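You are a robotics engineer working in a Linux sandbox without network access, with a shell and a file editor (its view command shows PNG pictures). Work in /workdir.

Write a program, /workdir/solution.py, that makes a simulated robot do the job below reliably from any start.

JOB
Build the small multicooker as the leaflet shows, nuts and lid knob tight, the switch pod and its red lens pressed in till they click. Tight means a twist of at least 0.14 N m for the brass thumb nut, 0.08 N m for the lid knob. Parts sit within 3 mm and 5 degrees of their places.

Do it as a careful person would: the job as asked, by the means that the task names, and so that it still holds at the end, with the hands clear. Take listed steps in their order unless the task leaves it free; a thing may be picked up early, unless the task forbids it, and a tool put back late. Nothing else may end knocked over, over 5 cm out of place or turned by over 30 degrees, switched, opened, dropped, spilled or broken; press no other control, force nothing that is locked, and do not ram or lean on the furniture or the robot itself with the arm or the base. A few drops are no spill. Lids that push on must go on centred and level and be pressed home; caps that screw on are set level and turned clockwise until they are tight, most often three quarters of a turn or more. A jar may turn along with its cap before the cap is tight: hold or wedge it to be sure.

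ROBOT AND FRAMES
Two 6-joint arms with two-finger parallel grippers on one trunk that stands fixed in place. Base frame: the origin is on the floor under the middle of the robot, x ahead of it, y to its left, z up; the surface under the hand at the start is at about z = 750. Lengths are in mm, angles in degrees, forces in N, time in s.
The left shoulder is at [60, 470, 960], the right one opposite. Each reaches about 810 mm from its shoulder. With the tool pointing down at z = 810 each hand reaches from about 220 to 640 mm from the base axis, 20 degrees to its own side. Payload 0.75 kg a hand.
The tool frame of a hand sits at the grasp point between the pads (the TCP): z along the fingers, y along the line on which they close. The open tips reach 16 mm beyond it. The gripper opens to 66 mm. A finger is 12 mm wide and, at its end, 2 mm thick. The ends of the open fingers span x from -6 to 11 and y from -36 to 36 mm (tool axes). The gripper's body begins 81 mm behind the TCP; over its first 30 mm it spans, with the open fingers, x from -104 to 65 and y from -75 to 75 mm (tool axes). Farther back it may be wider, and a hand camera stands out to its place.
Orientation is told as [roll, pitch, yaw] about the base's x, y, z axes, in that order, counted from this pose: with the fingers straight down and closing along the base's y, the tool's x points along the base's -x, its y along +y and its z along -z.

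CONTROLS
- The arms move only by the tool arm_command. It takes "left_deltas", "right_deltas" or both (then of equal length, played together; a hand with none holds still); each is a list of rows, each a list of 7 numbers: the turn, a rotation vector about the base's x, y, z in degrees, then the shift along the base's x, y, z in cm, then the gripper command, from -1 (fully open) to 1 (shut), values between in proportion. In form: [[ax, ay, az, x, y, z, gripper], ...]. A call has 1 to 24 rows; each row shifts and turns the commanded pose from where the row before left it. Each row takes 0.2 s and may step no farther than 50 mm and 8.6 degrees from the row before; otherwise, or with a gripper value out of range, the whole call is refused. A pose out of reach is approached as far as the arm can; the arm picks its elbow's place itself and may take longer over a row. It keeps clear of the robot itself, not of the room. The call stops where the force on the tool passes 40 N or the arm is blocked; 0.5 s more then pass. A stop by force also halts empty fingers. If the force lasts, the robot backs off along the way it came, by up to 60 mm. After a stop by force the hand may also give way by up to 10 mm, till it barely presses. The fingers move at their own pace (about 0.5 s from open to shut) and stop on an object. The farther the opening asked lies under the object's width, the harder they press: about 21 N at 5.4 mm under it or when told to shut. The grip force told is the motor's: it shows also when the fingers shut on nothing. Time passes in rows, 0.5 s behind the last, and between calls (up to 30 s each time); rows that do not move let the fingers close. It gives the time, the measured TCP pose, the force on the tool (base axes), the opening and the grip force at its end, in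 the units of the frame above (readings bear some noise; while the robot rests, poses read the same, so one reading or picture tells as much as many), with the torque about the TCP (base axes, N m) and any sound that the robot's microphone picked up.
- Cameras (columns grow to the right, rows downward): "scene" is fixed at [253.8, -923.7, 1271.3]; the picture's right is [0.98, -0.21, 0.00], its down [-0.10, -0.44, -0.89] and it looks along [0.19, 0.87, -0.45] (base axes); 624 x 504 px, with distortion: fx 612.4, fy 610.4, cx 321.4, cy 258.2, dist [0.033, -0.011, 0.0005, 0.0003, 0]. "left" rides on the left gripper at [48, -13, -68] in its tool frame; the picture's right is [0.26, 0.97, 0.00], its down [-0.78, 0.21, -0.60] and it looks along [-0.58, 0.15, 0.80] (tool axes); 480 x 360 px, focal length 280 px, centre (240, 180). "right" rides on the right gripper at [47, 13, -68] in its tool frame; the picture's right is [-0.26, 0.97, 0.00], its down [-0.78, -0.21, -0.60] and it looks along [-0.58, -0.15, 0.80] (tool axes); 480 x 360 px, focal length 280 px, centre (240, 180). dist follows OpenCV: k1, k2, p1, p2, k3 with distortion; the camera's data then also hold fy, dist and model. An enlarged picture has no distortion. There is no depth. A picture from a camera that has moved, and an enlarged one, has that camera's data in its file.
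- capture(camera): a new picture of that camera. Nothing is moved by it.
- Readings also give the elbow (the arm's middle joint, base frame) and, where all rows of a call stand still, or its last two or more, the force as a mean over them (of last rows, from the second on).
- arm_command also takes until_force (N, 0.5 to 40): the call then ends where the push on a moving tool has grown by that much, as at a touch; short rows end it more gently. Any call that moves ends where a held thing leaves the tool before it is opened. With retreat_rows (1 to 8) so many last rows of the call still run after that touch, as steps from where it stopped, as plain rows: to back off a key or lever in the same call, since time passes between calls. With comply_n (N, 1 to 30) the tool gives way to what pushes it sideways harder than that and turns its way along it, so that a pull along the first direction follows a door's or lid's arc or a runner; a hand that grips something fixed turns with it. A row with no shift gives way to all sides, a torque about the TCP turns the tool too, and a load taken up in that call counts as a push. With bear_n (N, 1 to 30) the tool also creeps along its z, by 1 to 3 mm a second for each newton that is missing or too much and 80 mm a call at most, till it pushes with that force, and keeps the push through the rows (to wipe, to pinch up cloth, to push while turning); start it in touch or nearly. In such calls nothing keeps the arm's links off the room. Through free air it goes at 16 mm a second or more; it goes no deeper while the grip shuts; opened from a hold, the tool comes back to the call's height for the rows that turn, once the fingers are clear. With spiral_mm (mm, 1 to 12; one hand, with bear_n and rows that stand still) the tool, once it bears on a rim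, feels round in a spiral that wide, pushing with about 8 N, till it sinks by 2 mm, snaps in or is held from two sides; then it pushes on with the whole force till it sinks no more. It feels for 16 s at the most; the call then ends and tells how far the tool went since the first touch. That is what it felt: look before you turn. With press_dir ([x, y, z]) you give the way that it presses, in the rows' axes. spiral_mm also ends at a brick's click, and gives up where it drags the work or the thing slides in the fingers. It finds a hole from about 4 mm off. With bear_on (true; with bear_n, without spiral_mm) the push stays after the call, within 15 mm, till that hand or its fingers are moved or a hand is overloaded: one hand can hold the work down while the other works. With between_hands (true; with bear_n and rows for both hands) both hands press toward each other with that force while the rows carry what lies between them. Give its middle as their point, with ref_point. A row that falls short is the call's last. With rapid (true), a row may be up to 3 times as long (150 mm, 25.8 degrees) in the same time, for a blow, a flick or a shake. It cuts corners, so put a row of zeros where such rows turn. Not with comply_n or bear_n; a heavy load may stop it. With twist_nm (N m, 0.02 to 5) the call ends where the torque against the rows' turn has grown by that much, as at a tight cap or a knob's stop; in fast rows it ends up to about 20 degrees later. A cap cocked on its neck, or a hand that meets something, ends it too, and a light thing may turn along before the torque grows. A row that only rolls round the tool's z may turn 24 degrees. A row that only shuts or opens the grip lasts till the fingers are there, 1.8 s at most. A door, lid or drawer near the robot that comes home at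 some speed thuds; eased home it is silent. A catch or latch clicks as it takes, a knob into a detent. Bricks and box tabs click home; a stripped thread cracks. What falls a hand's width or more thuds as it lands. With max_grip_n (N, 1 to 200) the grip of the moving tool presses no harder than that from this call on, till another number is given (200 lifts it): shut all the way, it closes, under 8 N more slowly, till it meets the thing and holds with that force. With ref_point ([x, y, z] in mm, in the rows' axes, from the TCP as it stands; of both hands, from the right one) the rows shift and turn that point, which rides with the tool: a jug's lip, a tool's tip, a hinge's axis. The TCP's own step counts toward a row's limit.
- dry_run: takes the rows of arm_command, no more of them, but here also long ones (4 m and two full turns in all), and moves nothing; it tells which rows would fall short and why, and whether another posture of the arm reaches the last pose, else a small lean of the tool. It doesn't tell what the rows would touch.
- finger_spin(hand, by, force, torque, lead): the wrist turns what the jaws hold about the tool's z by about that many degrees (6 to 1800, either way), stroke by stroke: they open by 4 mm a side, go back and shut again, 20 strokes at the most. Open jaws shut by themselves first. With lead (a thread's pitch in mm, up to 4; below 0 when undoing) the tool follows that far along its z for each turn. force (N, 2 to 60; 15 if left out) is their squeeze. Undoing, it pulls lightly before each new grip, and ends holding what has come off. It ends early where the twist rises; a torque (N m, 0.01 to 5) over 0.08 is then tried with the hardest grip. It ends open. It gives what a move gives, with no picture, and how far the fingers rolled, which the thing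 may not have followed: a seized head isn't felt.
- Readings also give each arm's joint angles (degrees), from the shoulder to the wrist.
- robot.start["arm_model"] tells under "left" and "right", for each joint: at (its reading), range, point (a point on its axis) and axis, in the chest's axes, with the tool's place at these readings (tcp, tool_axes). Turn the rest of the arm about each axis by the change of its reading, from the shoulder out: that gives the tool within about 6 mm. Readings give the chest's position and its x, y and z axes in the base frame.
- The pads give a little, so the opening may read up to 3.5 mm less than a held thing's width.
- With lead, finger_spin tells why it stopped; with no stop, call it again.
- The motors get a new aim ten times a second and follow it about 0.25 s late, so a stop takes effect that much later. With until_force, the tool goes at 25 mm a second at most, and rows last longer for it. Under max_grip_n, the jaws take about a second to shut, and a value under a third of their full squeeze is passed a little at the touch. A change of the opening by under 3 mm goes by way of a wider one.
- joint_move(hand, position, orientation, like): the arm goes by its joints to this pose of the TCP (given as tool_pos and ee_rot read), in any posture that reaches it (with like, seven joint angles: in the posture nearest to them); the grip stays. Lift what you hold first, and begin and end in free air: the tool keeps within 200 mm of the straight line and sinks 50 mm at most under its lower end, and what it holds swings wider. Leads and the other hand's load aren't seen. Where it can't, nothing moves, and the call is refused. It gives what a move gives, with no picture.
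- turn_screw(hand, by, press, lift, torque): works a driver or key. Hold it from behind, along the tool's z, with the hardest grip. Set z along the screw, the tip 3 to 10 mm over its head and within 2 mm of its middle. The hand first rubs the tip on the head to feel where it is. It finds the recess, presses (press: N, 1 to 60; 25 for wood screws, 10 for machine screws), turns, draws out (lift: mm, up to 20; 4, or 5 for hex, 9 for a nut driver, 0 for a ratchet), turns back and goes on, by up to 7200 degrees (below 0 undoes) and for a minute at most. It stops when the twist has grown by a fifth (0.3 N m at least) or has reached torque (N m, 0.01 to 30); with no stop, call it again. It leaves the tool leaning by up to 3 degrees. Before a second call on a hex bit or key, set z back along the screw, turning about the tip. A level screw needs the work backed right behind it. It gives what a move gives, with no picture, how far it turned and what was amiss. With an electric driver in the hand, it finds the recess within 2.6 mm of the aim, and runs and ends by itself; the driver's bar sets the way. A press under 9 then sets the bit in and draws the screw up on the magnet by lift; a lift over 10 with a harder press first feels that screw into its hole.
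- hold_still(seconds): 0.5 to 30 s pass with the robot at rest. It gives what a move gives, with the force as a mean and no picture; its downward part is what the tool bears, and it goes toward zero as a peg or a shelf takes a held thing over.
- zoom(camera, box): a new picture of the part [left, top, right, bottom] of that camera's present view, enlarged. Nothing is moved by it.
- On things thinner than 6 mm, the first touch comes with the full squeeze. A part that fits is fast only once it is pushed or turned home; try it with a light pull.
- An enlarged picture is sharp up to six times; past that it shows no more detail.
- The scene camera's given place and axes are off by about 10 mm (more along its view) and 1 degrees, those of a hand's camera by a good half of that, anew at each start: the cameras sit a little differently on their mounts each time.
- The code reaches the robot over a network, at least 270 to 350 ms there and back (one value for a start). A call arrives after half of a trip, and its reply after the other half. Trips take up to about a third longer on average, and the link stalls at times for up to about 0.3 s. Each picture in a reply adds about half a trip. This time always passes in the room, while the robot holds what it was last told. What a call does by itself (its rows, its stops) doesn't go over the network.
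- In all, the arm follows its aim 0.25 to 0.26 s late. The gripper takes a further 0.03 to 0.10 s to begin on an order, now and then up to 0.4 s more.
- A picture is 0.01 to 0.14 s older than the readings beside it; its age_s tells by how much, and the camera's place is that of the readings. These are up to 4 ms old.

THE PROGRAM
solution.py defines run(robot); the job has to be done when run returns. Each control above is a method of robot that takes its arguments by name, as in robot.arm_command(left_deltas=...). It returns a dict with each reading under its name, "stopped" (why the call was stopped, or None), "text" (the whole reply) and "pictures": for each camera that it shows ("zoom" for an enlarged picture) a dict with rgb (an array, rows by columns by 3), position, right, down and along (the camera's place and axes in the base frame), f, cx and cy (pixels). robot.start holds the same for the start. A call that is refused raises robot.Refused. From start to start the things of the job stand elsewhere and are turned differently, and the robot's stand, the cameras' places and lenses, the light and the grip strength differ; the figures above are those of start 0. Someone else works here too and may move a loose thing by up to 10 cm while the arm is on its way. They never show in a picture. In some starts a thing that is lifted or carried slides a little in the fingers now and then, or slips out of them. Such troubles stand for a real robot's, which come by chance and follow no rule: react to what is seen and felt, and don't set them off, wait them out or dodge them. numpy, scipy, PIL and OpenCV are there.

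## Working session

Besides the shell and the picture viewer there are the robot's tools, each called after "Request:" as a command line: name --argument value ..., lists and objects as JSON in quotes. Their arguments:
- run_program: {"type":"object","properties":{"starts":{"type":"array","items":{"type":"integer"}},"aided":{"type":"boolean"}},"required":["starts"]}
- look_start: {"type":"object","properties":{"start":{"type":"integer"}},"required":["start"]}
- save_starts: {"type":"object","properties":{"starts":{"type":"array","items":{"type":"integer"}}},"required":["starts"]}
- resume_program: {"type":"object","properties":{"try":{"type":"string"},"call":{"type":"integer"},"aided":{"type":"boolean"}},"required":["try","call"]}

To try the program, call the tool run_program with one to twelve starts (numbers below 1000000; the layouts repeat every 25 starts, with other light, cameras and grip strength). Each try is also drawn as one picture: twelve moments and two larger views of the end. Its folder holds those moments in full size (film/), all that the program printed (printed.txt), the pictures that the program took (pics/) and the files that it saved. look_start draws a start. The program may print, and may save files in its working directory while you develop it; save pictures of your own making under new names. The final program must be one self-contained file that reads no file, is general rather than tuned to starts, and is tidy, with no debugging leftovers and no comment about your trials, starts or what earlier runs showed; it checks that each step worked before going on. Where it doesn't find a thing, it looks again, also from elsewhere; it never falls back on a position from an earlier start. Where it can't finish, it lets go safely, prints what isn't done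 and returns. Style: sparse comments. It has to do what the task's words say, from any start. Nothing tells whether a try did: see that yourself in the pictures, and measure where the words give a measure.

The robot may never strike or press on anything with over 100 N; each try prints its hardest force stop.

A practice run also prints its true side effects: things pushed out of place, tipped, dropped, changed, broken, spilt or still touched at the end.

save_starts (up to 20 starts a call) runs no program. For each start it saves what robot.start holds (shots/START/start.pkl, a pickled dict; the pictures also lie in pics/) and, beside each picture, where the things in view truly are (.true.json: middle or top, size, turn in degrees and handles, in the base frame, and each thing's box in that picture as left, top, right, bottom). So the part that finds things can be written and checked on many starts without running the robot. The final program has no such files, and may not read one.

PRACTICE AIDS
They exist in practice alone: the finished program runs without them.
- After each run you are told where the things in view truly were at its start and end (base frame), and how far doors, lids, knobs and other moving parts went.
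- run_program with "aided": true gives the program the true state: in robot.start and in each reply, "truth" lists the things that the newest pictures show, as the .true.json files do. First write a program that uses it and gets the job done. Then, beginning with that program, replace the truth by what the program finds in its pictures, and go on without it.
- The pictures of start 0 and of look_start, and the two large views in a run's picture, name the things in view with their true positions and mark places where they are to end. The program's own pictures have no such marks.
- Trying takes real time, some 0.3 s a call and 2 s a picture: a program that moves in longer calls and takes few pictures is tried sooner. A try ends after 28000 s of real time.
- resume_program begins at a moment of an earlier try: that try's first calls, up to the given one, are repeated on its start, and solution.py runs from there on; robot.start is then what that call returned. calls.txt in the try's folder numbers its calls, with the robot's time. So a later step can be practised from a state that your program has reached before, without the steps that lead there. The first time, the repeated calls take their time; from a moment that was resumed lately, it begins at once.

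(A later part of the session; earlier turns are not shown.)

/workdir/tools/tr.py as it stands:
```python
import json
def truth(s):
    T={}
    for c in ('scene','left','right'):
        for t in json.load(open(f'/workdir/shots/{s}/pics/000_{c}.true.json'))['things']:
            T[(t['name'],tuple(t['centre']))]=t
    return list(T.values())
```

Request:
run_program --starts '[2,8]'

```text
start 2: the program ran to its end; ended at 235 s after 137 calls; force stops 0; side effects: none; picture: runs/009_start2/film.png
truly, at the start (base frame, mm): ceramic spacer middle [358.0, 261.0, 769.0], turned -90.0 degrees; ceramic spacer middle [415.0, 278.0, 769.0], turned 120.0 degrees; ceramic spacer middle [304.0, 196.0, 769.0], turned 47.0 degrees; coil spring middle [475.0, 236.0, 770.0], turned 179.0 degrees; heating plate middle [298.0, 439.0, 769.0], turned -170.0 degrees; round thermostat middle [207.0, 250.0, 762.0], turned 100.0 degrees; cooker shell middle [517.0, 446.0, 806.0], turned -113.0 degrees; small black pot middle [536.0, -100.0, 800.0], turned 6.0 degrees; steel lid middle [305.0, -342.0, 782.0], turned 114.0 degrees; drip cup middle [619.0, -265.0, 768.0], turned 25.0 degrees; paddle holder middle [607.0, -322.0, 779.0], turned -116.0 degrees; rice paddle middle [543.0, 79.0, 829.0], turned -90.0 degrees; brass thumb nut middle [369.0, -98.0, 771.0], turned -170.0 degrees; switch pod middle [452.0, -244.0, 785.0], turned -112.0 degrees; pilot lens middle [398.0, -63.0, 772.0], turned 176.0 degrees; lid knob middle [498.0, -331.0, 774.0], turned 67.0 degrees
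truly, at the end (base frame, mm): ceramic spacer middle [358.0, 261.0, 769.0], turned -90.0 degrees; ceramic spacer middle [415.0, 278.0, 769.0], turned 120.0 degrees; ceramic spacer middle [304.0, 196.0, 769.0], turned 47.0 degrees; coil spring middle [475.0, 236.0, 770.0], turned 179.0 degrees; heating plate middle [298.0, 439.0, 769.0], turned -170.0 degrees; round thermostat middle [207.0, 250.0, 762.0], turned 100.0 degrees; cooker shell middle [517.0, 446.0, 806.0], turned -113.0 degrees; small black pot middle [536.0, -100.0, 800.0], turned 6.0 degrees; steel lid middle [305.0, -342.0, 782.0], turned 114.0 degrees; rice paddle middle [543.0, 79.0, 829.0], turned -90.0 degrees; brass thumb nut middle [369.0, -98.0, 771.0], turned -170.0 degrees; brass thumb nut middle [201.0, -4.0, 759.0], turned 92.0 degrees; switch pod middle [452.0, -244.0, 785.0], turned -112.0 degrees; pilot lens middle [398.0, -63.0, 772.0], turned 176.0 degrees; lid knob middle [498.0, -331.0, 774.0], turned 67.0 degrees; cooker base middle [374.0, 80.0, 785.0], turned -90.0 degrees
{'left': 7, 'right': 6}
left [380. 300. 860.] err [-0.1  1.6 -0.3 -5.6  3.7 -1.9] 
left [ 330.  430. 1000.] err [ 1.1  0.2  0.6  4.  -3.2  0.7] 
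right [ 370. -190.  860.] err [-0.2  1.   0.1  0.  -2.8 -4.7] 
right [ 330. -430. 1000.] err [-1.1 -0.4 -0.3  0.9  2.2  4.1] 
unreachable base [ 52.  67.  12.  -2. 129.  -6.]
left [376. 100. 838.] err [ 0.6  0.8 -0.1 -3.6  2.8 -7. ] 
left [368. 185. 832.] err [-0.3  1.1  0.6  0.2  2.3 -1.3] 
left [326. 139. 826.] err [ 1.8 -0.5  0.3  1.8  0.6  2.2] 
left [280.  76. 844.] err [ 0.2  1.3  0.2 -0.5 -0.4 -3. ] 
left [284. 138. 825.] err [-0.1  0.5  0.5 -0.8  1.   0.7] 
left [265.  83. 831.] err [ 1.5 -0.7 -0.   0.4  0.4 -1.1] 
left [283. 217. 802.] err [-0.6  1.1 -0.2 -1.3 -1.6  1.6] 
left [299. 190. 813.] err [ 0.1  0.4 -0.7  1.2  1.1  0.2] 
left [446. 268. 803.] err [-0.4  0.5  0.4 -1.2 -1.4 -2.2] 
left [224. 306. 823.] err [-0.6  1.2 -0.1 -0.2  0.8  7.9] 
left [288. 430. 852.] err [ 0.6 -0.1 -0.6  1.6 -1.6 -1.8] 
left [329. 358. 843.] err [ 1.   1.5  0.5 -1.  -0.1 -1.3] 
left [384. 444. 918.] err [-0.4  2.1 -0.3 -0.2 -0.4 -5. ] 
left [501. 425. 992.] err [ 0.1  0.2  0.2  3.6 -0.5 -4.7] 
left [446. 329. 888.] err [ 0.8  0.1 -0.1 -2.   0.3 -0.7] 
left [529. 576. 885.] err [-1.6  1.9  0.1 -2.2 -1.3 -1.3] 
left [403. 104. 929.] err [ 2.2  0.1  0.3  0.5  1.2 -2.1] 
left [ 330.  430. 1000.] err [-0.1 -0.3  0.6 -0.4 -0.2  7. ] 
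right [ 341. -137.  811.] err [-0.2  1.  -0.4 -2.8 -3.7 -6.1] 
right [ 377. -106.  812.] err [-0.3  0.2  0.3  0.2 -3.8 -3.6] 
right [ 506. -285.  849.] err [ 0.5  2.4 -0.6  0.7  2.7  0.2] 
right [ 387. -224.  849.] err [-2.   1.9  0.4 -3.   1.3  1.4] 
right [ 438. -325.  816.] err [ 0.5  0.7  0.4 -0.4 -0.7 -0.4] 
right [ 440. -187.  897.] err [ 0.7  0.7  0.   2.1  2.3 -3.1] 
right [ 348. -447.  868.] err [ 0.7  1.5 -0.1 -1.2  1.9 -2.1] 
right [ 328. -393.  842.] err [-0.1  0.1 -0.1  0.3  1.3  0.4] 
unreachable cup [ 21.  70.  11.  -1. 107.  -1.]
right [ 380. -150.  950.] err [-1.8  1.4  0.6  1.2 -1.2 -6. ] 
left [380. 200. 930.] err [-0.2  1.1 -0.3  0.1  0.8 -5.3] 
right [ 380. -150.  950.] err [-0.3  2.4  0.5 -2.7  1.5 -1.9]

start 8: the program ran to its end; ended at 321 s after 139 calls; force stops 0; side effects: none; picture: runs/009_start8/film.png
truly, at the start (base frame, mm): ceramic spacer middle [307.0, -158.0, 757.0], turned -90.0 degrees; ceramic spacer middle [303.0, 39.0, 757.0], turned 28.0 degrees; ceramic spacer middle [307.0, -10.0, 757.0], turned 115.0 degrees; coil spring middle [653.0, -49.0, 770.0], turned -1.0 degrees; heating plate middle [361.0, 320.0, 769.0], turned 72.0 degrees; round thermostat middle [545.0, 99.0, 774.0], turned -27.0 degrees; cooker shell middle [621.0, 246.0, 806.0], turned -180.0 degrees; small black pot middle [644.0, -320.0, 800.0], turned -5.0 degrees; steel lid middle [375.0, -517.0, 782.0], turned 20.0 degrees; drip cup middle [518.0, -549.0, 780.0], turned -101.0 degrees; paddle holder middle [703.0, -480.0, 779.0], turned 114.0 degrees; rice paddle middle [643.0, -121.0, 829.0], turned -90.0 degrees; brass thumb nut middle [341.0, -93.0, 771.0], turned -17.0 degrees; brass thumb nut middle [573.0, -450.0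, 771.0], turned 36.0 degrees; brass thumb nut middle [455.0, -377.0, 771.0], turned 47.0 degrees; switch pod middle [724.0, -196.0, 773.0], turned 24.0 degrees
truly, at the end (base frame, mm): ceramic spacer middle [307.0, -158.0, 757.0], turned -90.0 degrees; ceramic spacer middle [303.0, 39.0, 757.0], turned 28.0 degrees; ceramic spacer middle [307.0, -10.0, 757.0], turned 115.0 degrees; coil spring middle [653.0, -49.0, 770.0], turned -1.0 degrees; heating plate middle [361.0, 320.0, 769.0], turned 72.0 degrees; round thermostat middle [545.0, 99.0, 774.0], turned -27.0 degrees; cooker shell middle [621.0, 246.0, 806.0], turned -180.0 degrees; small black pot middle [644.0, -320.0, 800.0], turned -5.0 degrees; steel lid middle [375.0, -517.0, 782.0], turned 20.0 degrees; drip cup middle [518.0, -549.0, 780.0], turned -101.0 degrees; paddle holder middle [703.0, -480.0, 779.0], turned 114.0 degrees; rice paddle middle [643.0, -121.0, 829.0], turned -90.0 degrees; brass thumb nut middle [341.0, -93.0, 771.0], turned -17.0 degrees; brass thumb nut middle [573.0, -450.0, 771.0], turned 36.0 degrees; brass thumb nut middle [455.0, -377.0, 771.0], turned 47.0 degrees; switch pod middle [724.0, -196.0, 773.0], turned 24.0 degrees
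-0.1  2.   0.2  0.4 -1.4  1.2] 
left [488. 217. 962.] err [-0.6  2.3  0.6  2.1  0.5 -3.4] 
left [415. 130. 978.] err [ 2.9 -0.2 -0.2  0.8 -2.   5.6] 
left [351. 101. 929.] err [ 1.   2.   0.  -0.6  0.4 11.9] 
left [435. 262. 956.] err [ 1.4  1.2  0.2  0.1 -0.2 -7.8] 
left [413.  71. 976.] err [ 0.9  2.5 -0.7  0.9 -1.3 -4. ] 
left [412. 270. 932.] err [ 1.8  1.9 -0.2  0.5 -0.6 -3.3] 
left [451.  63. 946.] err [ 1.6  1.9  3.8 -0.3  1.4 -5.4] 
left [482.  68. 966.] err [  2.2   1.1   0.8   3.3   1.7 -14.6] 
left [350. 258. 950.] err [ 0.8 -1.   0.5 -0.3  0.3 10.8] 
left [373. 254. 925.] err [-0.6  0.8  1.   0.2 -1.5  0.4] 
left [382. 117. 944.] err [ 1.9  0.1 -0.1  0.3 -0.8 -2.7] 
left [545. 162. 970.] err [ 0.6  0.8  1.3  2.5  1.9 -5.1] 
left [ 330.  430. 1000.] err [-1.2  1.3 -0.6  0.3 -1.3  9.7] 
right [ 362. -179.  921.] err [-0.3  1.  -0.3 -3.3 -2.5 -6.4] 
right [ 401. -155.  921.] err [ 0.3  0.8 -0.4  1.1  0.4 -2.1] 
right [434. -67. 920.] err [-2.8  0.6  0.6  2.2 -1.1 -3.9] 
right [ 455. -352.  936.] err [-0.8  0.7  0.5 -1.1  3.1 -2.9] 
right [347. -91. 978.] err [-2.   1.7 -0.4  1.6  1.5 -3.1] 
right [ 366. -188.  937.] err [-0.2  0.8 -0.6  1.8  0.2 -5.7] 
right [ 352. -366.  955.] err [-0.5  2.4  0.9 -1.2  2.2  4. ] 
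right [ 548. -320.  974.] err [ 0.2  2.   0.5  1.1  0.3 -7.7] 
right [374. -68. 919.] err [-0.1  1.8  0.3  0.9 -1.2  0.4] 
right [ 405. -242.  951.] err [-2.4  1.   1.  -1.   2.5  0.4] 
right [ 485. -379.  945.] err [ 1.4  1.2 -0.5  1.9  0.7  0.6] 
right [ 434. -245.  955.] err [-2.1  2.6 -0.2 -2.4 -3.3 -3.9] 
right [ 586. -274.  953.] err [-1.6  0.2 -0.6  2.7  1.4 -1.2] 
right [ 387. -105.  979.] err [ 0.  -0.8  0.7 -0.3  3.4  2.9] 
right [ 346. -271.  918.] err [ 0.7  0.1 -0.4 -0.9  1.2  8.3] 
right [ 403. -250.  967.] err [ 0.6  0.8 -0.2  3.6 -1.9 -0.8] 
right [ 553. -306.  923.] err [ 0.5  2.6  0.9 -0.3  1.3 -4.2] 
right [ 378. -267.  928.] err [-2.8  2.   1.1  3.7 -0.5  6.5] 
right [ 471. -218.  950.] err [-0.5  0.1  0.7  1.6  1.  -4.7] 
right [ 405. -361.  948.] err [ 0.3  0.1 -1.1  0.6  1.3  4.5] 
right [ 509. -113.  944.] err [ 0.   1.1  0.6 -3.1 -0.9 -6.6] 
right [ 433. -283.  928.] err [-0.5 -0.4  0.3  0.7  0.3  5.9] 
right [ 445. -100.  978.] err [ 0.5  2.4  0.   2.7 -0.  -3.3] 
right [ 427. -372.  968.] err [ 1.8  1.   1.4  2.1  6.  10. ] 
right [ 459. -187.  955.] err [-1.6  2.4  1.2  1.8 -1.4 -3.7] 
right [ 459. -271.  940.] err [-1.1  2.3  0.  -0.1  0.6 -7.5] 
right [ 330. -430. 1000.] err [-1.4  1.6  0.3 -2.5  2.4  6. ]
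```

```bash
cd /workdir && ls && wc -l src/* tools/* && ls runs
```

```text
pics
runs
shots
solution.py
src
start0
tmp
tools
  138 src/a_geom.py
  197 src/b_calib.py
  145 src/e_rig.py
   42 tools/base0.py
    5 tools/build.py
    8 tools/dev.py
   10 tools/kin.py
   17 tools/mont.py
    7 tools/tr.py
   38 tools/x1.py
   35 tools/x2.py
  642 total
002_start0
003_start0
004_start2
005_start2
006_start2
007_start2
008_start0
008_start1
008_start10
008_start11
008_start2
008_start3
008_start4
008_start5
008_start6
008_start7
008_start8
008_start9
009_start2
009_start8
```

```bash
cd /workdir && cat src/a_geom.py src/b_calib.py src/e_rig.py
```

```text
"""Builds the small multicooker with two arms, guided by the hand cameras."""
import itertools

import cv2
import numpy as np
from scipy.spatial.transform import Rotation

MAT_Z, TABLE_Z = 762.0, 750.0
EX, EY, EZ = np.eye(3)


# ---------------------------------------------------------------- poses

def rot(axis, degrees):
    """Rotation matrices about x (0), y (1) or z (2), for one angle or an array of them."""
    a = np.radians(degrees)
    i, j = (axis + 1) % 3, (axis + 2) % 3
    R = np.zeros(np.shape(a) + (3, 3))
    R[..., axis, axis] = 1
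    R[..., i, i] = R[..., j, j] = np.cos(a)
    R[..., j, i] = np.sin(a)
    R[..., i, j] = -np.sin(a)
    return R


def rotvec(degrees):
    return cv2.Rodrigues(np.radians(np.asarray(degrees, float)))[0]


def turn_of(R):
    return Rotation.from_matrix(R).as_rotvec(degrees=True)


def pose(p=(0, 0, 0), R=np.eye(3)):
    p = np.asarray(p, float)
    T = np.zeros(np.broadcast_shapes(p.shape[:-1], R.shape[:-2]) + (4, 4))
    T[..., :3, :3], T[..., :3, 3], T[..., 3, 3] = R, p, 1
    return T


def inv(T):
    R = np.swapaxes(T[..., :3, :3], -1, -2)
    return pose(-(R @ T[..., :3, 3:])[..., 0], R)


def apply(T, points):
    return np.asarray(points, float) @ np.swapaxes(T[..., :3, :3], -1, -2) + (
        T[..., None, :3, 3] if T.ndim > 2 else T[:3, 3])


def shifted(T, offset):
    return pose(T[..., :3, 3] + offset, T[..., :3, :3])


def nudged(T, step, pivot=None):
    """T turned by step[:3] (degrees) about the pivot, then shifted by step[3:]."""
    pivot = T[:3, 3] if pivot is None else pivot
    R = rotvec(step[:3])
    return pose(R @ (T[:3, 3] - pivot) + pivot + step[3:], R @ T[:3, :3])


def gap(A, B):
    """The turn and the shift that lead from A to B."""
    return np.r_[turn_of(B[:3, :3] @ A[:3, :3].T), B[:3, 3] - A[:3, 3]]


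def norm(v):
    return np.sqrt(np.sum(np.square(v), axis=-1))


def unit(v):
    return v / np.maximum(norm(v), 1e-9)[..., None]


def wrap(degrees, period=360.0):
    return (degrees + period / 2) % period - period / 2


def heading(v):
    return np.degrees(np.arctan2(v[..., 1], v[..., 0]))


def tilt_of(T):
    return np.degrees(np.arccos(np.clip(T[..., 2, 2], -1, 1)))


def tool_axes(yaw, lean=0.0):
    """Fingers down, closing across the heading `yaw`, their tips leaning that way by `lean`."""
    return rot(2, yaw) @ rot(1, 180.0 - np.asarray(lean, float))


# ---------------------------------------------------------------- kinematics

UPPER, UPPER_BEND, FORE, HAND = 305.94, 11.31, 300.0, 199.7
JOINT_LOW = np.array([-170, -100, 14, -170, 8, -172.0])
JOINT_HIGH = np.array([170, 69, 172, 170, 123, 172.0])


class Chain:
    """The six joints of one arm; the left one is the mirror image of the right."""

    def __init__(self, side, shoulder):
        self.side, self.shoulder = side, np.asarray(shoulder, float)

    def links(self, q):
        q = np.moveaxis(np.asarray(q, float), -1, 0)
        waist = rot(2, self.side * q[0])
        fore = waist @ rot(1, q[1] + q[2])
        elbow = self.shoulder + UPPER * (waist @ rot(1, q[1] + UPPER_BEND))[..., 2]
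        wrist = elbow + FORE * fore[..., 2]
        rolled = fore @ rot(2, self.side * q[3])
        R = rolled @ rot(1, q[4]) @ rot(2, self.side * q[5])
        return waist, fore, rolled, elbow, wrist, pose(wrist + HAND * R[..., 2], R)

    def forward(self, q):
        return self.links(q)[-1]

    def inverse(self, T):
        """Joint angles for the tool poses T; an arm too short gets an elbow angle under its limit."""
        R = T[..., :3, :3]
        d = T[..., :3, 3] - HAND * R[..., 2] - self.shoulder
        reach = norm(d)
        bend = np.arccos(np.clip((reach ** 2 - UPPER ** 2 - FORE ** 2) / (2 * UPPER * FORE), -1, 1))
        upper = np.arctan2(norm(d[..., :2]), d[..., 2]) - np.arctan2(FORE * np.sin(bend), UPPER + FORE * np.cos(bend))
        waist, lift, elbow = heading(d), np.degrees(upper) - UPPER_BEND, np.degrees(bend) + UPPER_BEND
        M = np.swapaxes(rot(2, waist) @ rot(1, lift + elbow), -1, -2) @ R
        roll, spin = heading(M[..., :, 2]), np.degrees(np.arctan2(M[..., 2, 1], -M[..., 2, 0]))
        return np.stack([self.side * waist, lift, elbow, self.side * roll, tilt_of(M), self.side * spin], -1)

    def jacobian(self, q, point):
        """Turn (degrees) and shift of `point` (mm) per degree of each joint, and the joints' load."""
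        waist, fore, rolled, elbow, wrist, T = self.links(q)
        axes = np.array([self.side * EZ, waist[:, 1], waist[:, 1], self.side * fore[:, 2], rolled[:, 1],
                         self.side * T[:3, 2]])
        pivots = np.array([self.shoulder, self.shoulder, elbow, wrist, wrist, wrist])
        masses = [(0.8, (self.shoulder + elbow) / 2, 2), (0.8, (elbow + wrist) / 2, 3), (0.9, wrist + 80 * T[:3, 2], 6)]
        load = sum(-0.00981 * m * (np.arange(6) < n) * np.sum(np.cross(c - pivots, EZ) * axes, 1) for m, c, n in masses)
        return np.c_[axes, np.radians(np.cross(axes, point - pivots))].T, load


# ---------------------------------------------------------------- pictures and self-calibration

GRID = 50.0
MOUNTS = {"left": pose([47.5, -12.6, -68.4], rot(2, 75.17) @ rot(0, -36.66)),
          "right": pose([47.1, 12.4, -67.1], rot(2, 104.83) @ rot(0, -36.66))}


def sample(image, uv):
    """Bilinear values of the image at picture coordinates of any shape."""
    flat = np.asarray(uv, np.float32).reshape(-1, 2) - 0.5
    count, width = len(flat), 4096
    if count == 0:
        return np.zeros(np.shape(uv)[:-1] + image.shape[2:], np.float32)
    if count > width:
        flat = np.r_[flat, np.zeros((-count % width, 2), np.float32)]
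    out = cv2.remap(image, flat.reshape(-1, min(count, width), 2), None, cv2.INTER_LINEAR,
                    borderMode=cv2.BORDER_REPLICATE)
    return out.reshape((-1,) + image.shape[2:])[:count].reshape(np.shape(uv)[:-1] + image.shape[2:])


def blur(image, sigma):
    return cv2.GaussianBlur(image, (0, 0), sigma)


def mat_pixels(rgb):
    r, g, b = np.moveaxis(np.log(blur(rgb, 1.0) + 4), -1, 0)
    return (b - r > 0.22) & (b - g > 0.08) & (g - r > 0.06) & (b > 3.8)


def grid_marks(rgb):
    """Points on the faint lines of the mat, and the lines' directions there."""
    mat = cv2.erode(mat_pixels(rgb).astype(np.uint8), np.ones((9, 9), np.uint8), borderValue=0) > 0
    if mat.sum() < 1500:
        return np.zeros((0, 2)), np.zeros((0, 2))
    gy, gx = np.gradient(blur(np.log(rgb.sum(2) + 20), 1.4))
    gxy, gxx = np.gradient(gx)
    gyy = np.gradient(gy, axis=0)
    a, b = blur((gyy - gxx) / 2, 1.2), blur(-gxy, 1.2)
    angle = 0.5 * np.arctan2(b, a)
    nx, ny = np.cos(angle), np.sin(angle)
    ridge = -(gxx * nx * nx + 2 * gxy * nx * ny + gyy * ny * ny)
    floor = max(2.5 * np.percentile(np.abs(ridge[mat]), 60), 4e-4)
    rows, cols = np.nonzero(mat & (ridge > floor) & (np.hypot(a, b) > 0.3 * ridge))
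    at, across = np.c_[cols, rows] + 0.5, np.c_[nx[rows, cols], ny[rows, cols]]
    mid, low, high = ridge[rows, cols], sample(ridge, at - across), sample(ridge, at + across)
    peak = (mid > low) & (mid >= high)
    at = at[peak] + across[peak] * (0.5 * (low - high)[peak] / (low - 2 * mid + high)[peak])[:, None]
    return at, across[peak][:, ::-1] * [-1, 1]


def fit_grid(rays, line_rays, f, camera, spread, lines_at):
    """Fits the camera's pose to the mat's grid, given the covariance `spread` of the guess `camera`.

    Returns the step from the guess, the information that the grid holds about it and the count of
    points that agree, or None. The shift is known only up to whole squares.
    """
    def hits(T, directions):
        w = directions @ T[:3, :3].T
        depth = (MAT_Z - T[2, 3]) / np.minimum(w[:, 2], -1e-3)
        return w * depth[:, None], depth

    def errors(step):
        T = nudged(camera, step)
        arm, depth = hits(T, rays)
        off = wrap((arm + T[:3, 3])[index, axis] - lines_at[axis], GRID)
        slope = np.eye(3)[axis] - np.outer(arm[index, axis] / arm[:, 2], EZ)
        scale = f / depth / norm(slope)
        return off, scale, np.c_[np.radians(np.cross(arm, slope)), slope] * scale[:, None]

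    arm, depth = hits(camera, rays)
    course = heading(hits(camera, line_rays)[0] - arm)
    loose = np.sqrt(np.diag(spread)[:3]).max() > 0.8
    keep = (np.abs(wrap(course, 90)) < (16 if loose else 10)) & (depth < 450)
    rays, axis = rays[keep], (np.abs(wrap(course[keep], 180)) < 45).astype(int)
    index = np.arange(len(rays))
    if min(np.sum(axis == 0), np.sum(axis == 1)) < 25:
        return None
    prior, best = np.linalg.inv(spread), None
    prior[3:5], prior[:, 3:5] = 0, 0
    prior[:3, :3] = np.linalg.inv(spread[:3, :3])
    prior[:3, 5], prior[5, :3], prior[5, 5] = 0, 0, 1 / spread[5, 5]
    for turn in itertools.product(*[(0, -4, 4) if loose else (0,)] * 3):
        step = np.r_[turn, 0, 0, 0.0]
        phase = np.exp(2j * np.pi * errors(step)[0] / GRID)
        step[3:5] = [-np.angle(phase[axis == k].sum()) * GRID / (2 * np.pi) for k in (0, 1)]
        for width in (12, 8, 6, 4, 3, 2, 1.5, 1, 0.7, 0.5, 0.4, 0.4):
            off, scale, J = errors(step)
            weight = 0.25 / (width ** 2 + (off * scale) ** 2) / (1 + (off * scale / (4 * width)) ** 4)
            info = J.T @ (J * weight[:, None])
            step -= np.linalg.solve(info + prior + 1e-6 * np.eye(6), J.T @ (weight * off * scale) + prior @ step)
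        agree = np.abs(off * scale) < 0.8
        if min(agree[axis == 0].sum(), agree[axis == 1].sum()) > 20 and (best is None or agree.sum() > best[2]):
            best = step, info, int(agree.sum())
    return best if best and best[2] > max(70, 0.35 * len(rays)) else None


class Calibration:
    """Learns, from the grid, how far the joints and cameras of both arms truly lie from their readings.

    Each arm has six joint offsets, four sags under load and five mount errors; the last two
    values tell where the grid's lines lie.
    """
    PRIOR = np.diag(np.square([0.7, 0.6, 0.6, 2.5, 2.5, 3, 0.1, 0.2, 0.5, 0.5, 0.6, 0.6, 5, 5, 5] * 2 + [40, 40]))
    SLOP = np.diag(np.square([0.17, 0.17, 0.12, 0.6, 0.6, 0.6]))

    def __init__(self, chains):
        self.chains = chains
        self.x, self.P = np.zeros(32), self.PRIOR

    @staticmethod
    def span(hand):
        return slice(0, 15) if hand == "left" else slice(15, 30)

    def joint_errors(self, hand, q):
        x = self.x[self.span(hand)]
        return x[:6] + np.r_[0, x[6:10], 0] * self.chains[hand].jacobian(q, np.zeros(3))[1]

    def mount(self, hand):
        x = self.x[self.span(hand)]
        return nudged(MOUNTS[hand], np.r_[x[10:12], 0, x[12:]])

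    def tool(self, hand, q):
        return self.chains[hand].forward(q + self.joint_errors(hand, q))

    def camera(self, hand, q):
        """The camera's pose at the readings q, and how it depends on the values learnt."""
        tool = self.tool(hand, q)
        camera = tool @ self.mount(hand)
        J, load = self.chains[hand].jacobian(q + self.joint_errors(hand, q), camera[:3, 3])
        H = np.zeros((6, 32))
        H[:, self.span(hand)] = np.c_[J, (J * load)[:, 1:5], np.kron(np.eye(2), tool[:3, :3])[:, [0, 1, 3, 4, 5]]]
        H[3, 30] = H[4, 31] = -1
        return camera, H

    def measure(self, hand, q, picture, slop):
        """The pose that the grid gives the camera, up to whole squares, and its covariance."""
        camera, H = self.camera(hand, q)
        at, along = grid_marks(picture["rgb"].astype(np.float32))
        rays, line_rays = (np.c_[(uv - [picture["cx"], picture["cy"]]) / picture["f"], np.ones(len(uv))]
                           for uv in (at, at + along))
        fit = fit_grid(rays, line_rays, picture["f"], camera, H @ self.P @ H.T + slop, self.x[30:])
        if fit is None:
            return None
        return (shifted(nudged(camera, fit[0]), np.r_[-self.x[30:], 0]),
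                np.linalg.inv(fit[1] + np.diag([0.04] * 3 + [1e-3] * 3)))

    def options(self, hand, q, measured, noise):
        """For each way to count the squares: its cost, the camera's pose and what it would teach."""
        camera, H = self.camera(hand, q)
        step = gap(camera, shifted(measured, np.r_[self.x[30:], 0]))
        step[3:5] = wrap(step[3:5], GRID)
        gate = np.linalg.inv(H @ self.P @ H.T + noise)
        gain = self.P @ H.T @ gate
        steps = [step + np.r_[0, 0, 0, i, j, 0] * GRID for i in (-1, 0, 1) for j in (-1, 0, 1)]
        return sorted(((s @ gate @ s, s, self.x + gain @ s, self.P - gain @ H @ self.P) for s in steps),
                      key=lambda option: option[0])

    def begin(self, shots):
        """Calibrates from the first pictures (hand, readings, picture), trying how their squares may count."""
        self.x, self.P = np.zeros(32), self.PRIOR
        seen = [(hand, q) + fit for hand, q, picture in shots for fit in [self.measure(hand, q, picture, self.SLOP)] if fit]
        beam = [(0.0, self.x, self.P, [])]
        for hand, q, measured, noise in sorted(seen, key=lambda s: np.trace(s[3])):
            grown = [(cost + 40, x, P, used) for cost, x, P, used in beam]
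            for cost, self.x, self.P, used in beam:
                grown += [(cost + c, x, P, used + [(hand, q, measured, noise)])
                          for c, _, x, P in self.options(hand, q, measured, noise + 3 * self.SLOP)[:4]]
            beam = sorted(grown, key=lambda b: b[0])[:30]
        _, self.x, _, used = beam[0]
        for _ in range(3):
            info = np.linalg.inv(self.PRIOR)
            pull = -info @ self.x
            for hand, q, measured, noise in used:
                H, weight = self.camera(hand, q)[1], np.linalg.inv(noise + self.SLOP)
                info += H.T @ weight @ H
                pull += H.T @ weight @ self.options(hand, q, measured, noise + self.SLOP)[0][1]
            self.P = np.linalg.inv(info)
            self.x = self.x + self.P @ pull
        self.P = self.P - self.P[:, 30:] @ np.linalg.solve(self.P[30:, 30:], self.P[30:])
        return {hand: sum(u[0] == hand for u in used) for hand in self.chains}

    def locate(self, hand, q, picture, learn):
        """The true pose of the camera that took the picture, or None where too little grid shows."""
        slop = self.SLOP * (1 if learn else 6)
        fit = self.measure(hand, q, picture, slop)
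        if fit is None:
            return None
        camera, H = self.camera(hand, q)
        spread = H @ self.P @ H.T + slop
        cost, step, x, P = self.options(hand, q, fit[0], fit[1] + slop)[0]
        if cost > 80:
            return None
        if learn and cost < 30:
            self.x, self.P = x, P
        return nudged(camera, spread @ np.linalg.solve(spread + fit[1], step))


# ---------------------------------------------------------------- the arms

PLAY = np.array([0.29, 0.65, 0.46, 0.12, 0.11, 0.3])
FULL_OPEN = 66.0


class Hand:
    """One arm. Poses given to it and told by it are true ones, not readings."""

    def __init__(self, rig, name):
        self.rig, self.name = rig, name
        self.chain = rig.cal.chains[name]
        self.q = None
        self.lead = np.zeros(6)
        self.drift = np.eye(4)
        self.width = FULL_OPEN
        self.held = None

    def read(self, reply):
        roll, pitch, yaw = reply[self.name + "_ee_rot"]
        self.note(self.chain.inverse(pose(reply[self.name + "_tool_pos"],
                                          rot(2, yaw) @ rot(1, pitch) @ rot(0, roll) @ rot(1, 180))))
        self.opening = reply[self.name + "_opening"]
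        self.force = np.array(reply.get(self.name + "_mean force", reply[self.name + "_contact_force"]))

    def note(self, q):
        if self.q is not None:
            self.lead -= q - self.q
        self.q = q

    @property
    def tool(self):
        return self.drift @ self.rig.cal.tool(self.name, self.q)

    def readings_for(self, T):
        """The joint readings at which the tool truly has the poses T."""
        q = self.chain.inverse(inv(self.drift) @ T)
        return q - self.rig.cal.joint_errors(self.name, q.reshape(-1, 6)[-1])

    def reaches(self, T, spare=0.0):
        q = self.readings_for(T)
        return np.all((q > JOINT_LOW + spare) & (q < JOINT_HIGH - spare), axis=-1)

    def track(self, goal, start=None, step=45.0, straight=False):
        """Joint readings, one for each row, from `start` to the true pose `goal`."""
        q0 = self.q if start is None else start
        share = np.linspace(0, 1, 25)[:, None]
        if straight:
            origin = self.drift @ self.rig.cal.tool(self.name, q0)
            way = self.readings_for(np.array([nudged(origin, s * gap(origin, goal)) for s in share[:, 0]]))
            way += (1 - share) * (q0 - way[0])
        else:
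            way = q0 + share * (self.readings_for(goal) - q0)
        poses = self.chain.forward(way)
        turns = Rotation.from_matrix(poses[1:, :3, :3] @ np.swapaxes(poses[:-1, :3, :3], 1, 2)).magnitude()
        cost = np.maximum(norm(np.diff(poses[:, :3, 3], axis=0)) / step, np.degrees(turns) / min(7.2, 1 + step / 3))
        cost = np.r_[0, np.cumsum(cost + 1e-6)]
        marks = np.linspace(0, cost[-1], int(np.ceil(cost[-1])) + 1)[1:]
        return np.stack([np.interp(marks, cost, way[:, j]) for j in range(6)], -1)

    def rows_for(self, way):
        """Rows that lead the joints along `way`, each joint's play being taken up as it turns."""
        command, lead, rows = self.q + self.lead, np.clip(self.lead, -PLAY, PLAY), []
        anchor, last = self.q.copy(), self.chain.forward(command)
        for q in way:
            moved = np.abs(q - anchor) > 0.035
            lead = np.where(moved, PLAY * np.sign(q - anchor), lead)
            anchor = np.where(moved, q, anchor)
            command = anchor + lead
            goal = self.chain.forward(command)
            step = gap(last, goal)
            parts = int(max(norm(step[:3]) / 8.5, norm(step[3:]) / 49.5)) + 1
            rows += [self.row(step / parts)] * parts
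            last = goal
        return rows, command, lead

    def row(self, step=np.zeros(6)):
        return [float(v) for v in (*step[:3], *step[3:] / 10, 1 - 2 * self.width / FULL_OPEN)]


class Rig:
    """The robot: moves the hands and takes located pictures."""

    def __init__(self, robot):
        self.robot = robot
        model = robot.start["arm_model"]
        chest = np.round(robot.start["chest position"])
        self.cal = Calibration({name: Chain(side, chest + model[name]["point"][1])
                                for name, side in (("left", -1), ("right", 1))})
        self.hands = {name: Hand(self, name) for name in ("left", "right")}
        self.take(robot.start)

    def take(self, reply):
        self.reply = reply
        for hand in self.hands.values():
            hand.read(reply)
        return reply

    def send(self, rows, **options):
        """Plays the rows of each hand; returns why that was cut short, or None."""
        count = max(len(r) for r in rows.values())
        rows = {hand: r + [hand.row()] * (count - len(r)) for hand, r in rows.items()}
        for first in range(0, count, 24):
            self.take(self.robot.arm_command(**{hand.name + "_deltas": r[first:first + 24] for hand, r in rows.items()},
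                                             **options))
            if self.reply["stopped"]:
                return self.reply["stopped"]
        return None

    def follow(self, ways, rest=0, **options):
        """Leads each hand along its joint readings."""
        plans = {hand: hand.rows_for(way) for hand, way in ways.items()}
        before = {hand: hand.q for hand in ways}
        stopped = self.send({hand: plan[0] + [hand.row()] * rest for hand, plan in plans.items()}, **options)
        for hand, (_, command, lead) in plans.items():
            hand.lead = np.clip(command - hand.q, -1.3 * PLAY, 1.3 * PLAY)
            sure = (np.abs(hand.q - before[hand]) > 0.25) & (np.abs(hand.q - ways[hand][-1]) < 3 * PLAY + 0.5)
            hand.lead = np.where(sure, 0.25 * hand.lead + 0.75 * lead, hand.lead)
        return stopped

    def line(self, hand, goal, step=12.0, rest=0, **options):
        return self.follow({hand: hand.track(goal, step=step, straight=True)}, rest, **options)

    def set_fingers(self, hand, width, **options):
        hand.width = float(np.clip(width, 0, FULL_OPEN))
        return self.send({hand: [hand.row()]}, **options)

    def shoot(self, hand, box=None):
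        """A picture and the joint readings that go with it."""
        if box is None:
            picture = self.robot.capture(camera=hand.name)["pictures"][hand.name]
        else:
            picture = self.robot.zoom(camera=hand.name, box=[float(v) for v in box])["pictures"]["zoom"]
        axes = Rotation.from_matrix(np.array([picture[k] for k in ("right", "down", "along")]).T).as_matrix()
        hand.note(hand.chain.inverse(pose(picture["position"], axes) @ inv(MOUNTS[hand.name])))
        return picture

    def locate(self, hand, picture, learn=True):
        """Corrects the hand's pose by the grid in the picture; tells whether that could be done."""
        camera = self.cal.locate(hand.name, hand.q, picture, learn)
        if camera is not None:
            hand.drift = camera @ inv(self.cal.camera(hand.name, hand.q)[0])
        return camera is not None
```

```bash
cd /workdir && cat tools/build.py tools/dev.py tools/mont.py tools/x2.py; ls runs/009_start2 runs/009_start2/pics | head -100
```

```text
import sys,glob
src=''.join(open(f).read() for f in sorted(glob.glob('/workdir/src/*.py')))
for extra in sys.argv[1:]: src+='\n\n'+open(extra).read()
open('/workdir/solution.py','w').write(src)
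compile(src,'solution.py','exec'); print(len(src.splitlines()),'lines')
import sys,pickle,json,glob,os
sys.path.insert(0,'/workdir/tools')
for _f in sorted(glob.glob('/workdir/src/*.py')): exec(compile(open(_f).read(),_f,'exec'))
np.set_printoptions(suppress=True,precision=2,linewidth=200)
from mont import mont
from tr import truth
CH={'left':Chain(-1,[60,470,960]),'right':Chain(1,[60,-470,960])}
def picq(h,p): return CH[h].inverse(pose(p['position'],Rotation.from_matrix(np.array([p['right'],p['down'],p['along']]).T).as_matrix())@inv(MOUNTS[h]))
import sys
from PIL import Image, ImageDraw
def mont(files, out, cols=3, w=None, labels=None):
    ims=[Image.open(f).convert('RGB') if isinstance(f,str) else Image.fromarray(f) for f in files]
    if w: ims=[i.resize((w,int(i.height*w/i.width)),Image.LANCZOS) for i in ims]
    W=max(i.width for i in ims);H=max(i.height for i in ims)
    rows=(len(ims)+cols-1)//cols
    M=Image.new('RGB',(W*cols,H*rows))
    d=ImageDraw.Draw(M)
    for k,i in enumerate(ims):
        M.paste(i,(k%cols*W,k//cols*H))
        t=labels[k] if labels else (files[k].split('/')[-1][:-4] if isinstance(files[k],str) else str(k))
        d.rectangle([k%cols*W,k//cols*H,k%cols*W+6*len(t)+4,k//cols*H+12],fill=(0,0,0))
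        d.text((k%cols*W+2,k//cols*H),t,fill=(255,255,0))
    M.save(out)
if __name__=='__main__':
    mont(sys.argv[4:],sys.argv[1],int(sys.argv[2]),int(sys.argv[3]) or None)
import pickle,time
LOG=[]
def viewpose(h,x,y,z,az,tilt):
    sg=1 if h=='left' else -1
    return pose([x,sg*y,z],rot(2,sg*az)@rot(1,180-tilt)@rot(2,90))@inv(MOUNTS[h])
VIEWS=[(290,420,1050,5,22),(290,220,1060,0,22),(300,30,1040,-10,28),(500,150,1050,60,22),(560,480,1050,-70,15),(620,230,1040,-140,8),(600,480,1050,130,8)]
def calibrate(rig):
    shots=[]; H=rig.hands
    for a,b in[(0,2),(1,1),(2,0),(3,4),(5,6),(4,3),(6,5)]:
        rig.follow({H['left']:H['left'].track(viewpose('left',*VIEWS[a])),H['right']:H['right'].track(viewpose('right',*VIEWS[b]))},rest=1)
        for h in H.values():
            p=rig.shoot(h); shots.append((h.name,h.q,p)); LOG.append(dict(h=h.name,q=h.q,pic=p,tag='survey',opening=h.opening))
    print(rig.cal.begin(shots))
    rig.follow({h:h.track(pose([330,-h.chain.side*430,1000],tool_axes(0))) for h in H.values()})
def hop(rig,h,T,z=950):
    a=h.tool; w=[]; q=h.q
    for G,st in((shifted(a,[0,0,max(0,z-a[2,3])]),True),(shifted(T,[0,0,max(0,z-T[2,3])]),False),(T,True)):
        t=h.track(G,q,straight=st); w.append(t); q=t[-1]
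    s=rig.follow({h:np.vstack(w)},rest=1)
    print(h.name,np.round(T[:3,3]),'err',np.round(gap(T,h.tool),1),s or '')
def snap(rig,h,tag,zoom=None,at=None):
    p=rig.shoot(h); ok=rig.locate(h,p); C=h.tool@rig.cal.mount(h.name)
    LOG.append(dict(h=h.name,q=h.q,pic=p,tag=tag,T=C,ok=ok,opening=h.opening))
    if zoom:
        c=apply(inv(C),at); u=np.clip(c[:2]/c[2]*p['f']+[240,180],[240/zoom,180/zoom],[480-240/zoom,360-180/zoom])
        p=rig.shoot(h,[u[0]-240/zoom,u[1]-180/zoom,u[0]+240/zoom,u[1]+180/zoom])
        LOG.append(dict(h=h.name,q=h.q,pic=p,tag=tag+'_z',T=h.tool@rig.cal.mount(h.name),ok=ok,opening=h.opening))
def lookpose(rig,h,at,dist,yaw,lean,up=0):
    R=tool_axes(yaw,lean); M=rig.cal.mount(h.name); d=R@M[:3,:3]@unit(np.array([0,-up,1.]))
    return pose(np.array(at)-d*dist-R@M[:3,3],R)
def look(rig,h,tag,at,dist,yaw,lean,zoom=None,up=0.1,z=950):
    T=lookpose(rig,h,at,dist,yaw,lean,up)
    if not h.reaches(T): print('unreachable',tag,np.round(h.readings_for(T))); return
    hop(rig,h,T,z); snap(rig,h,tag,zoom,at)
def dump(rig): pickle.dump((LOG,rig.cal.x),open('log.pkl','wb'))
runs/009_start2:
calls.txt
film
film.png
log.pkl
pics
printed.txt
solution.py

runs/009_start2/pics:
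000_left.json
000_left.png
000_right.json
000_right.png
000_scene.json
000_scene.png
002_left.json
002_left.png
003_right.json
003_right.png
006_left.json
006_left.png
007_right.json
007_right.png
009_left.json
009_left.png
010_right.json
010_right.png
013_left.json
013_left.png
014_right.json
014_right.png
018_left.json
018_left.png
019_right.json
019_right.png
022_left.json
022_left.png
023_right.json
023_right.png
027_left.json
027_left.png
028_right.json
028_right.png
034_left.json
034_left.png
036_left.json
036_left.png
038_left.json
038_left.png
041_left.json
041_left.png
043_left.json
043_left.png
045_left.json
045_left.png
051_right.json
051_right.png
053_right.json
053_right.png
055_right.json
055_right.png
058_right.json
058_right.png
060_right.json
060_right.png
062_right.json
062_right.png
066_left.json
066_left.png
067_zoom.json
067_zoom.png
070_left.json
070_left.png
071_zoom.json
071_zoom.png
073_left.json
073_left.png
075_zoom.json
075_zoom.png
078_left.json
078_left.png
079_zoom.json
079_zoom.png
081_left.json
081_left.png
082_zoom.json
082_zoom.png
085_left.json
085_left.png
086_zoom.json
086_zoom.png
088_left.json
088_left.png
089_zoom.json
089_zoom.png
092_left.json
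092_left.png
093_zoom.json
093_zoom.png
```

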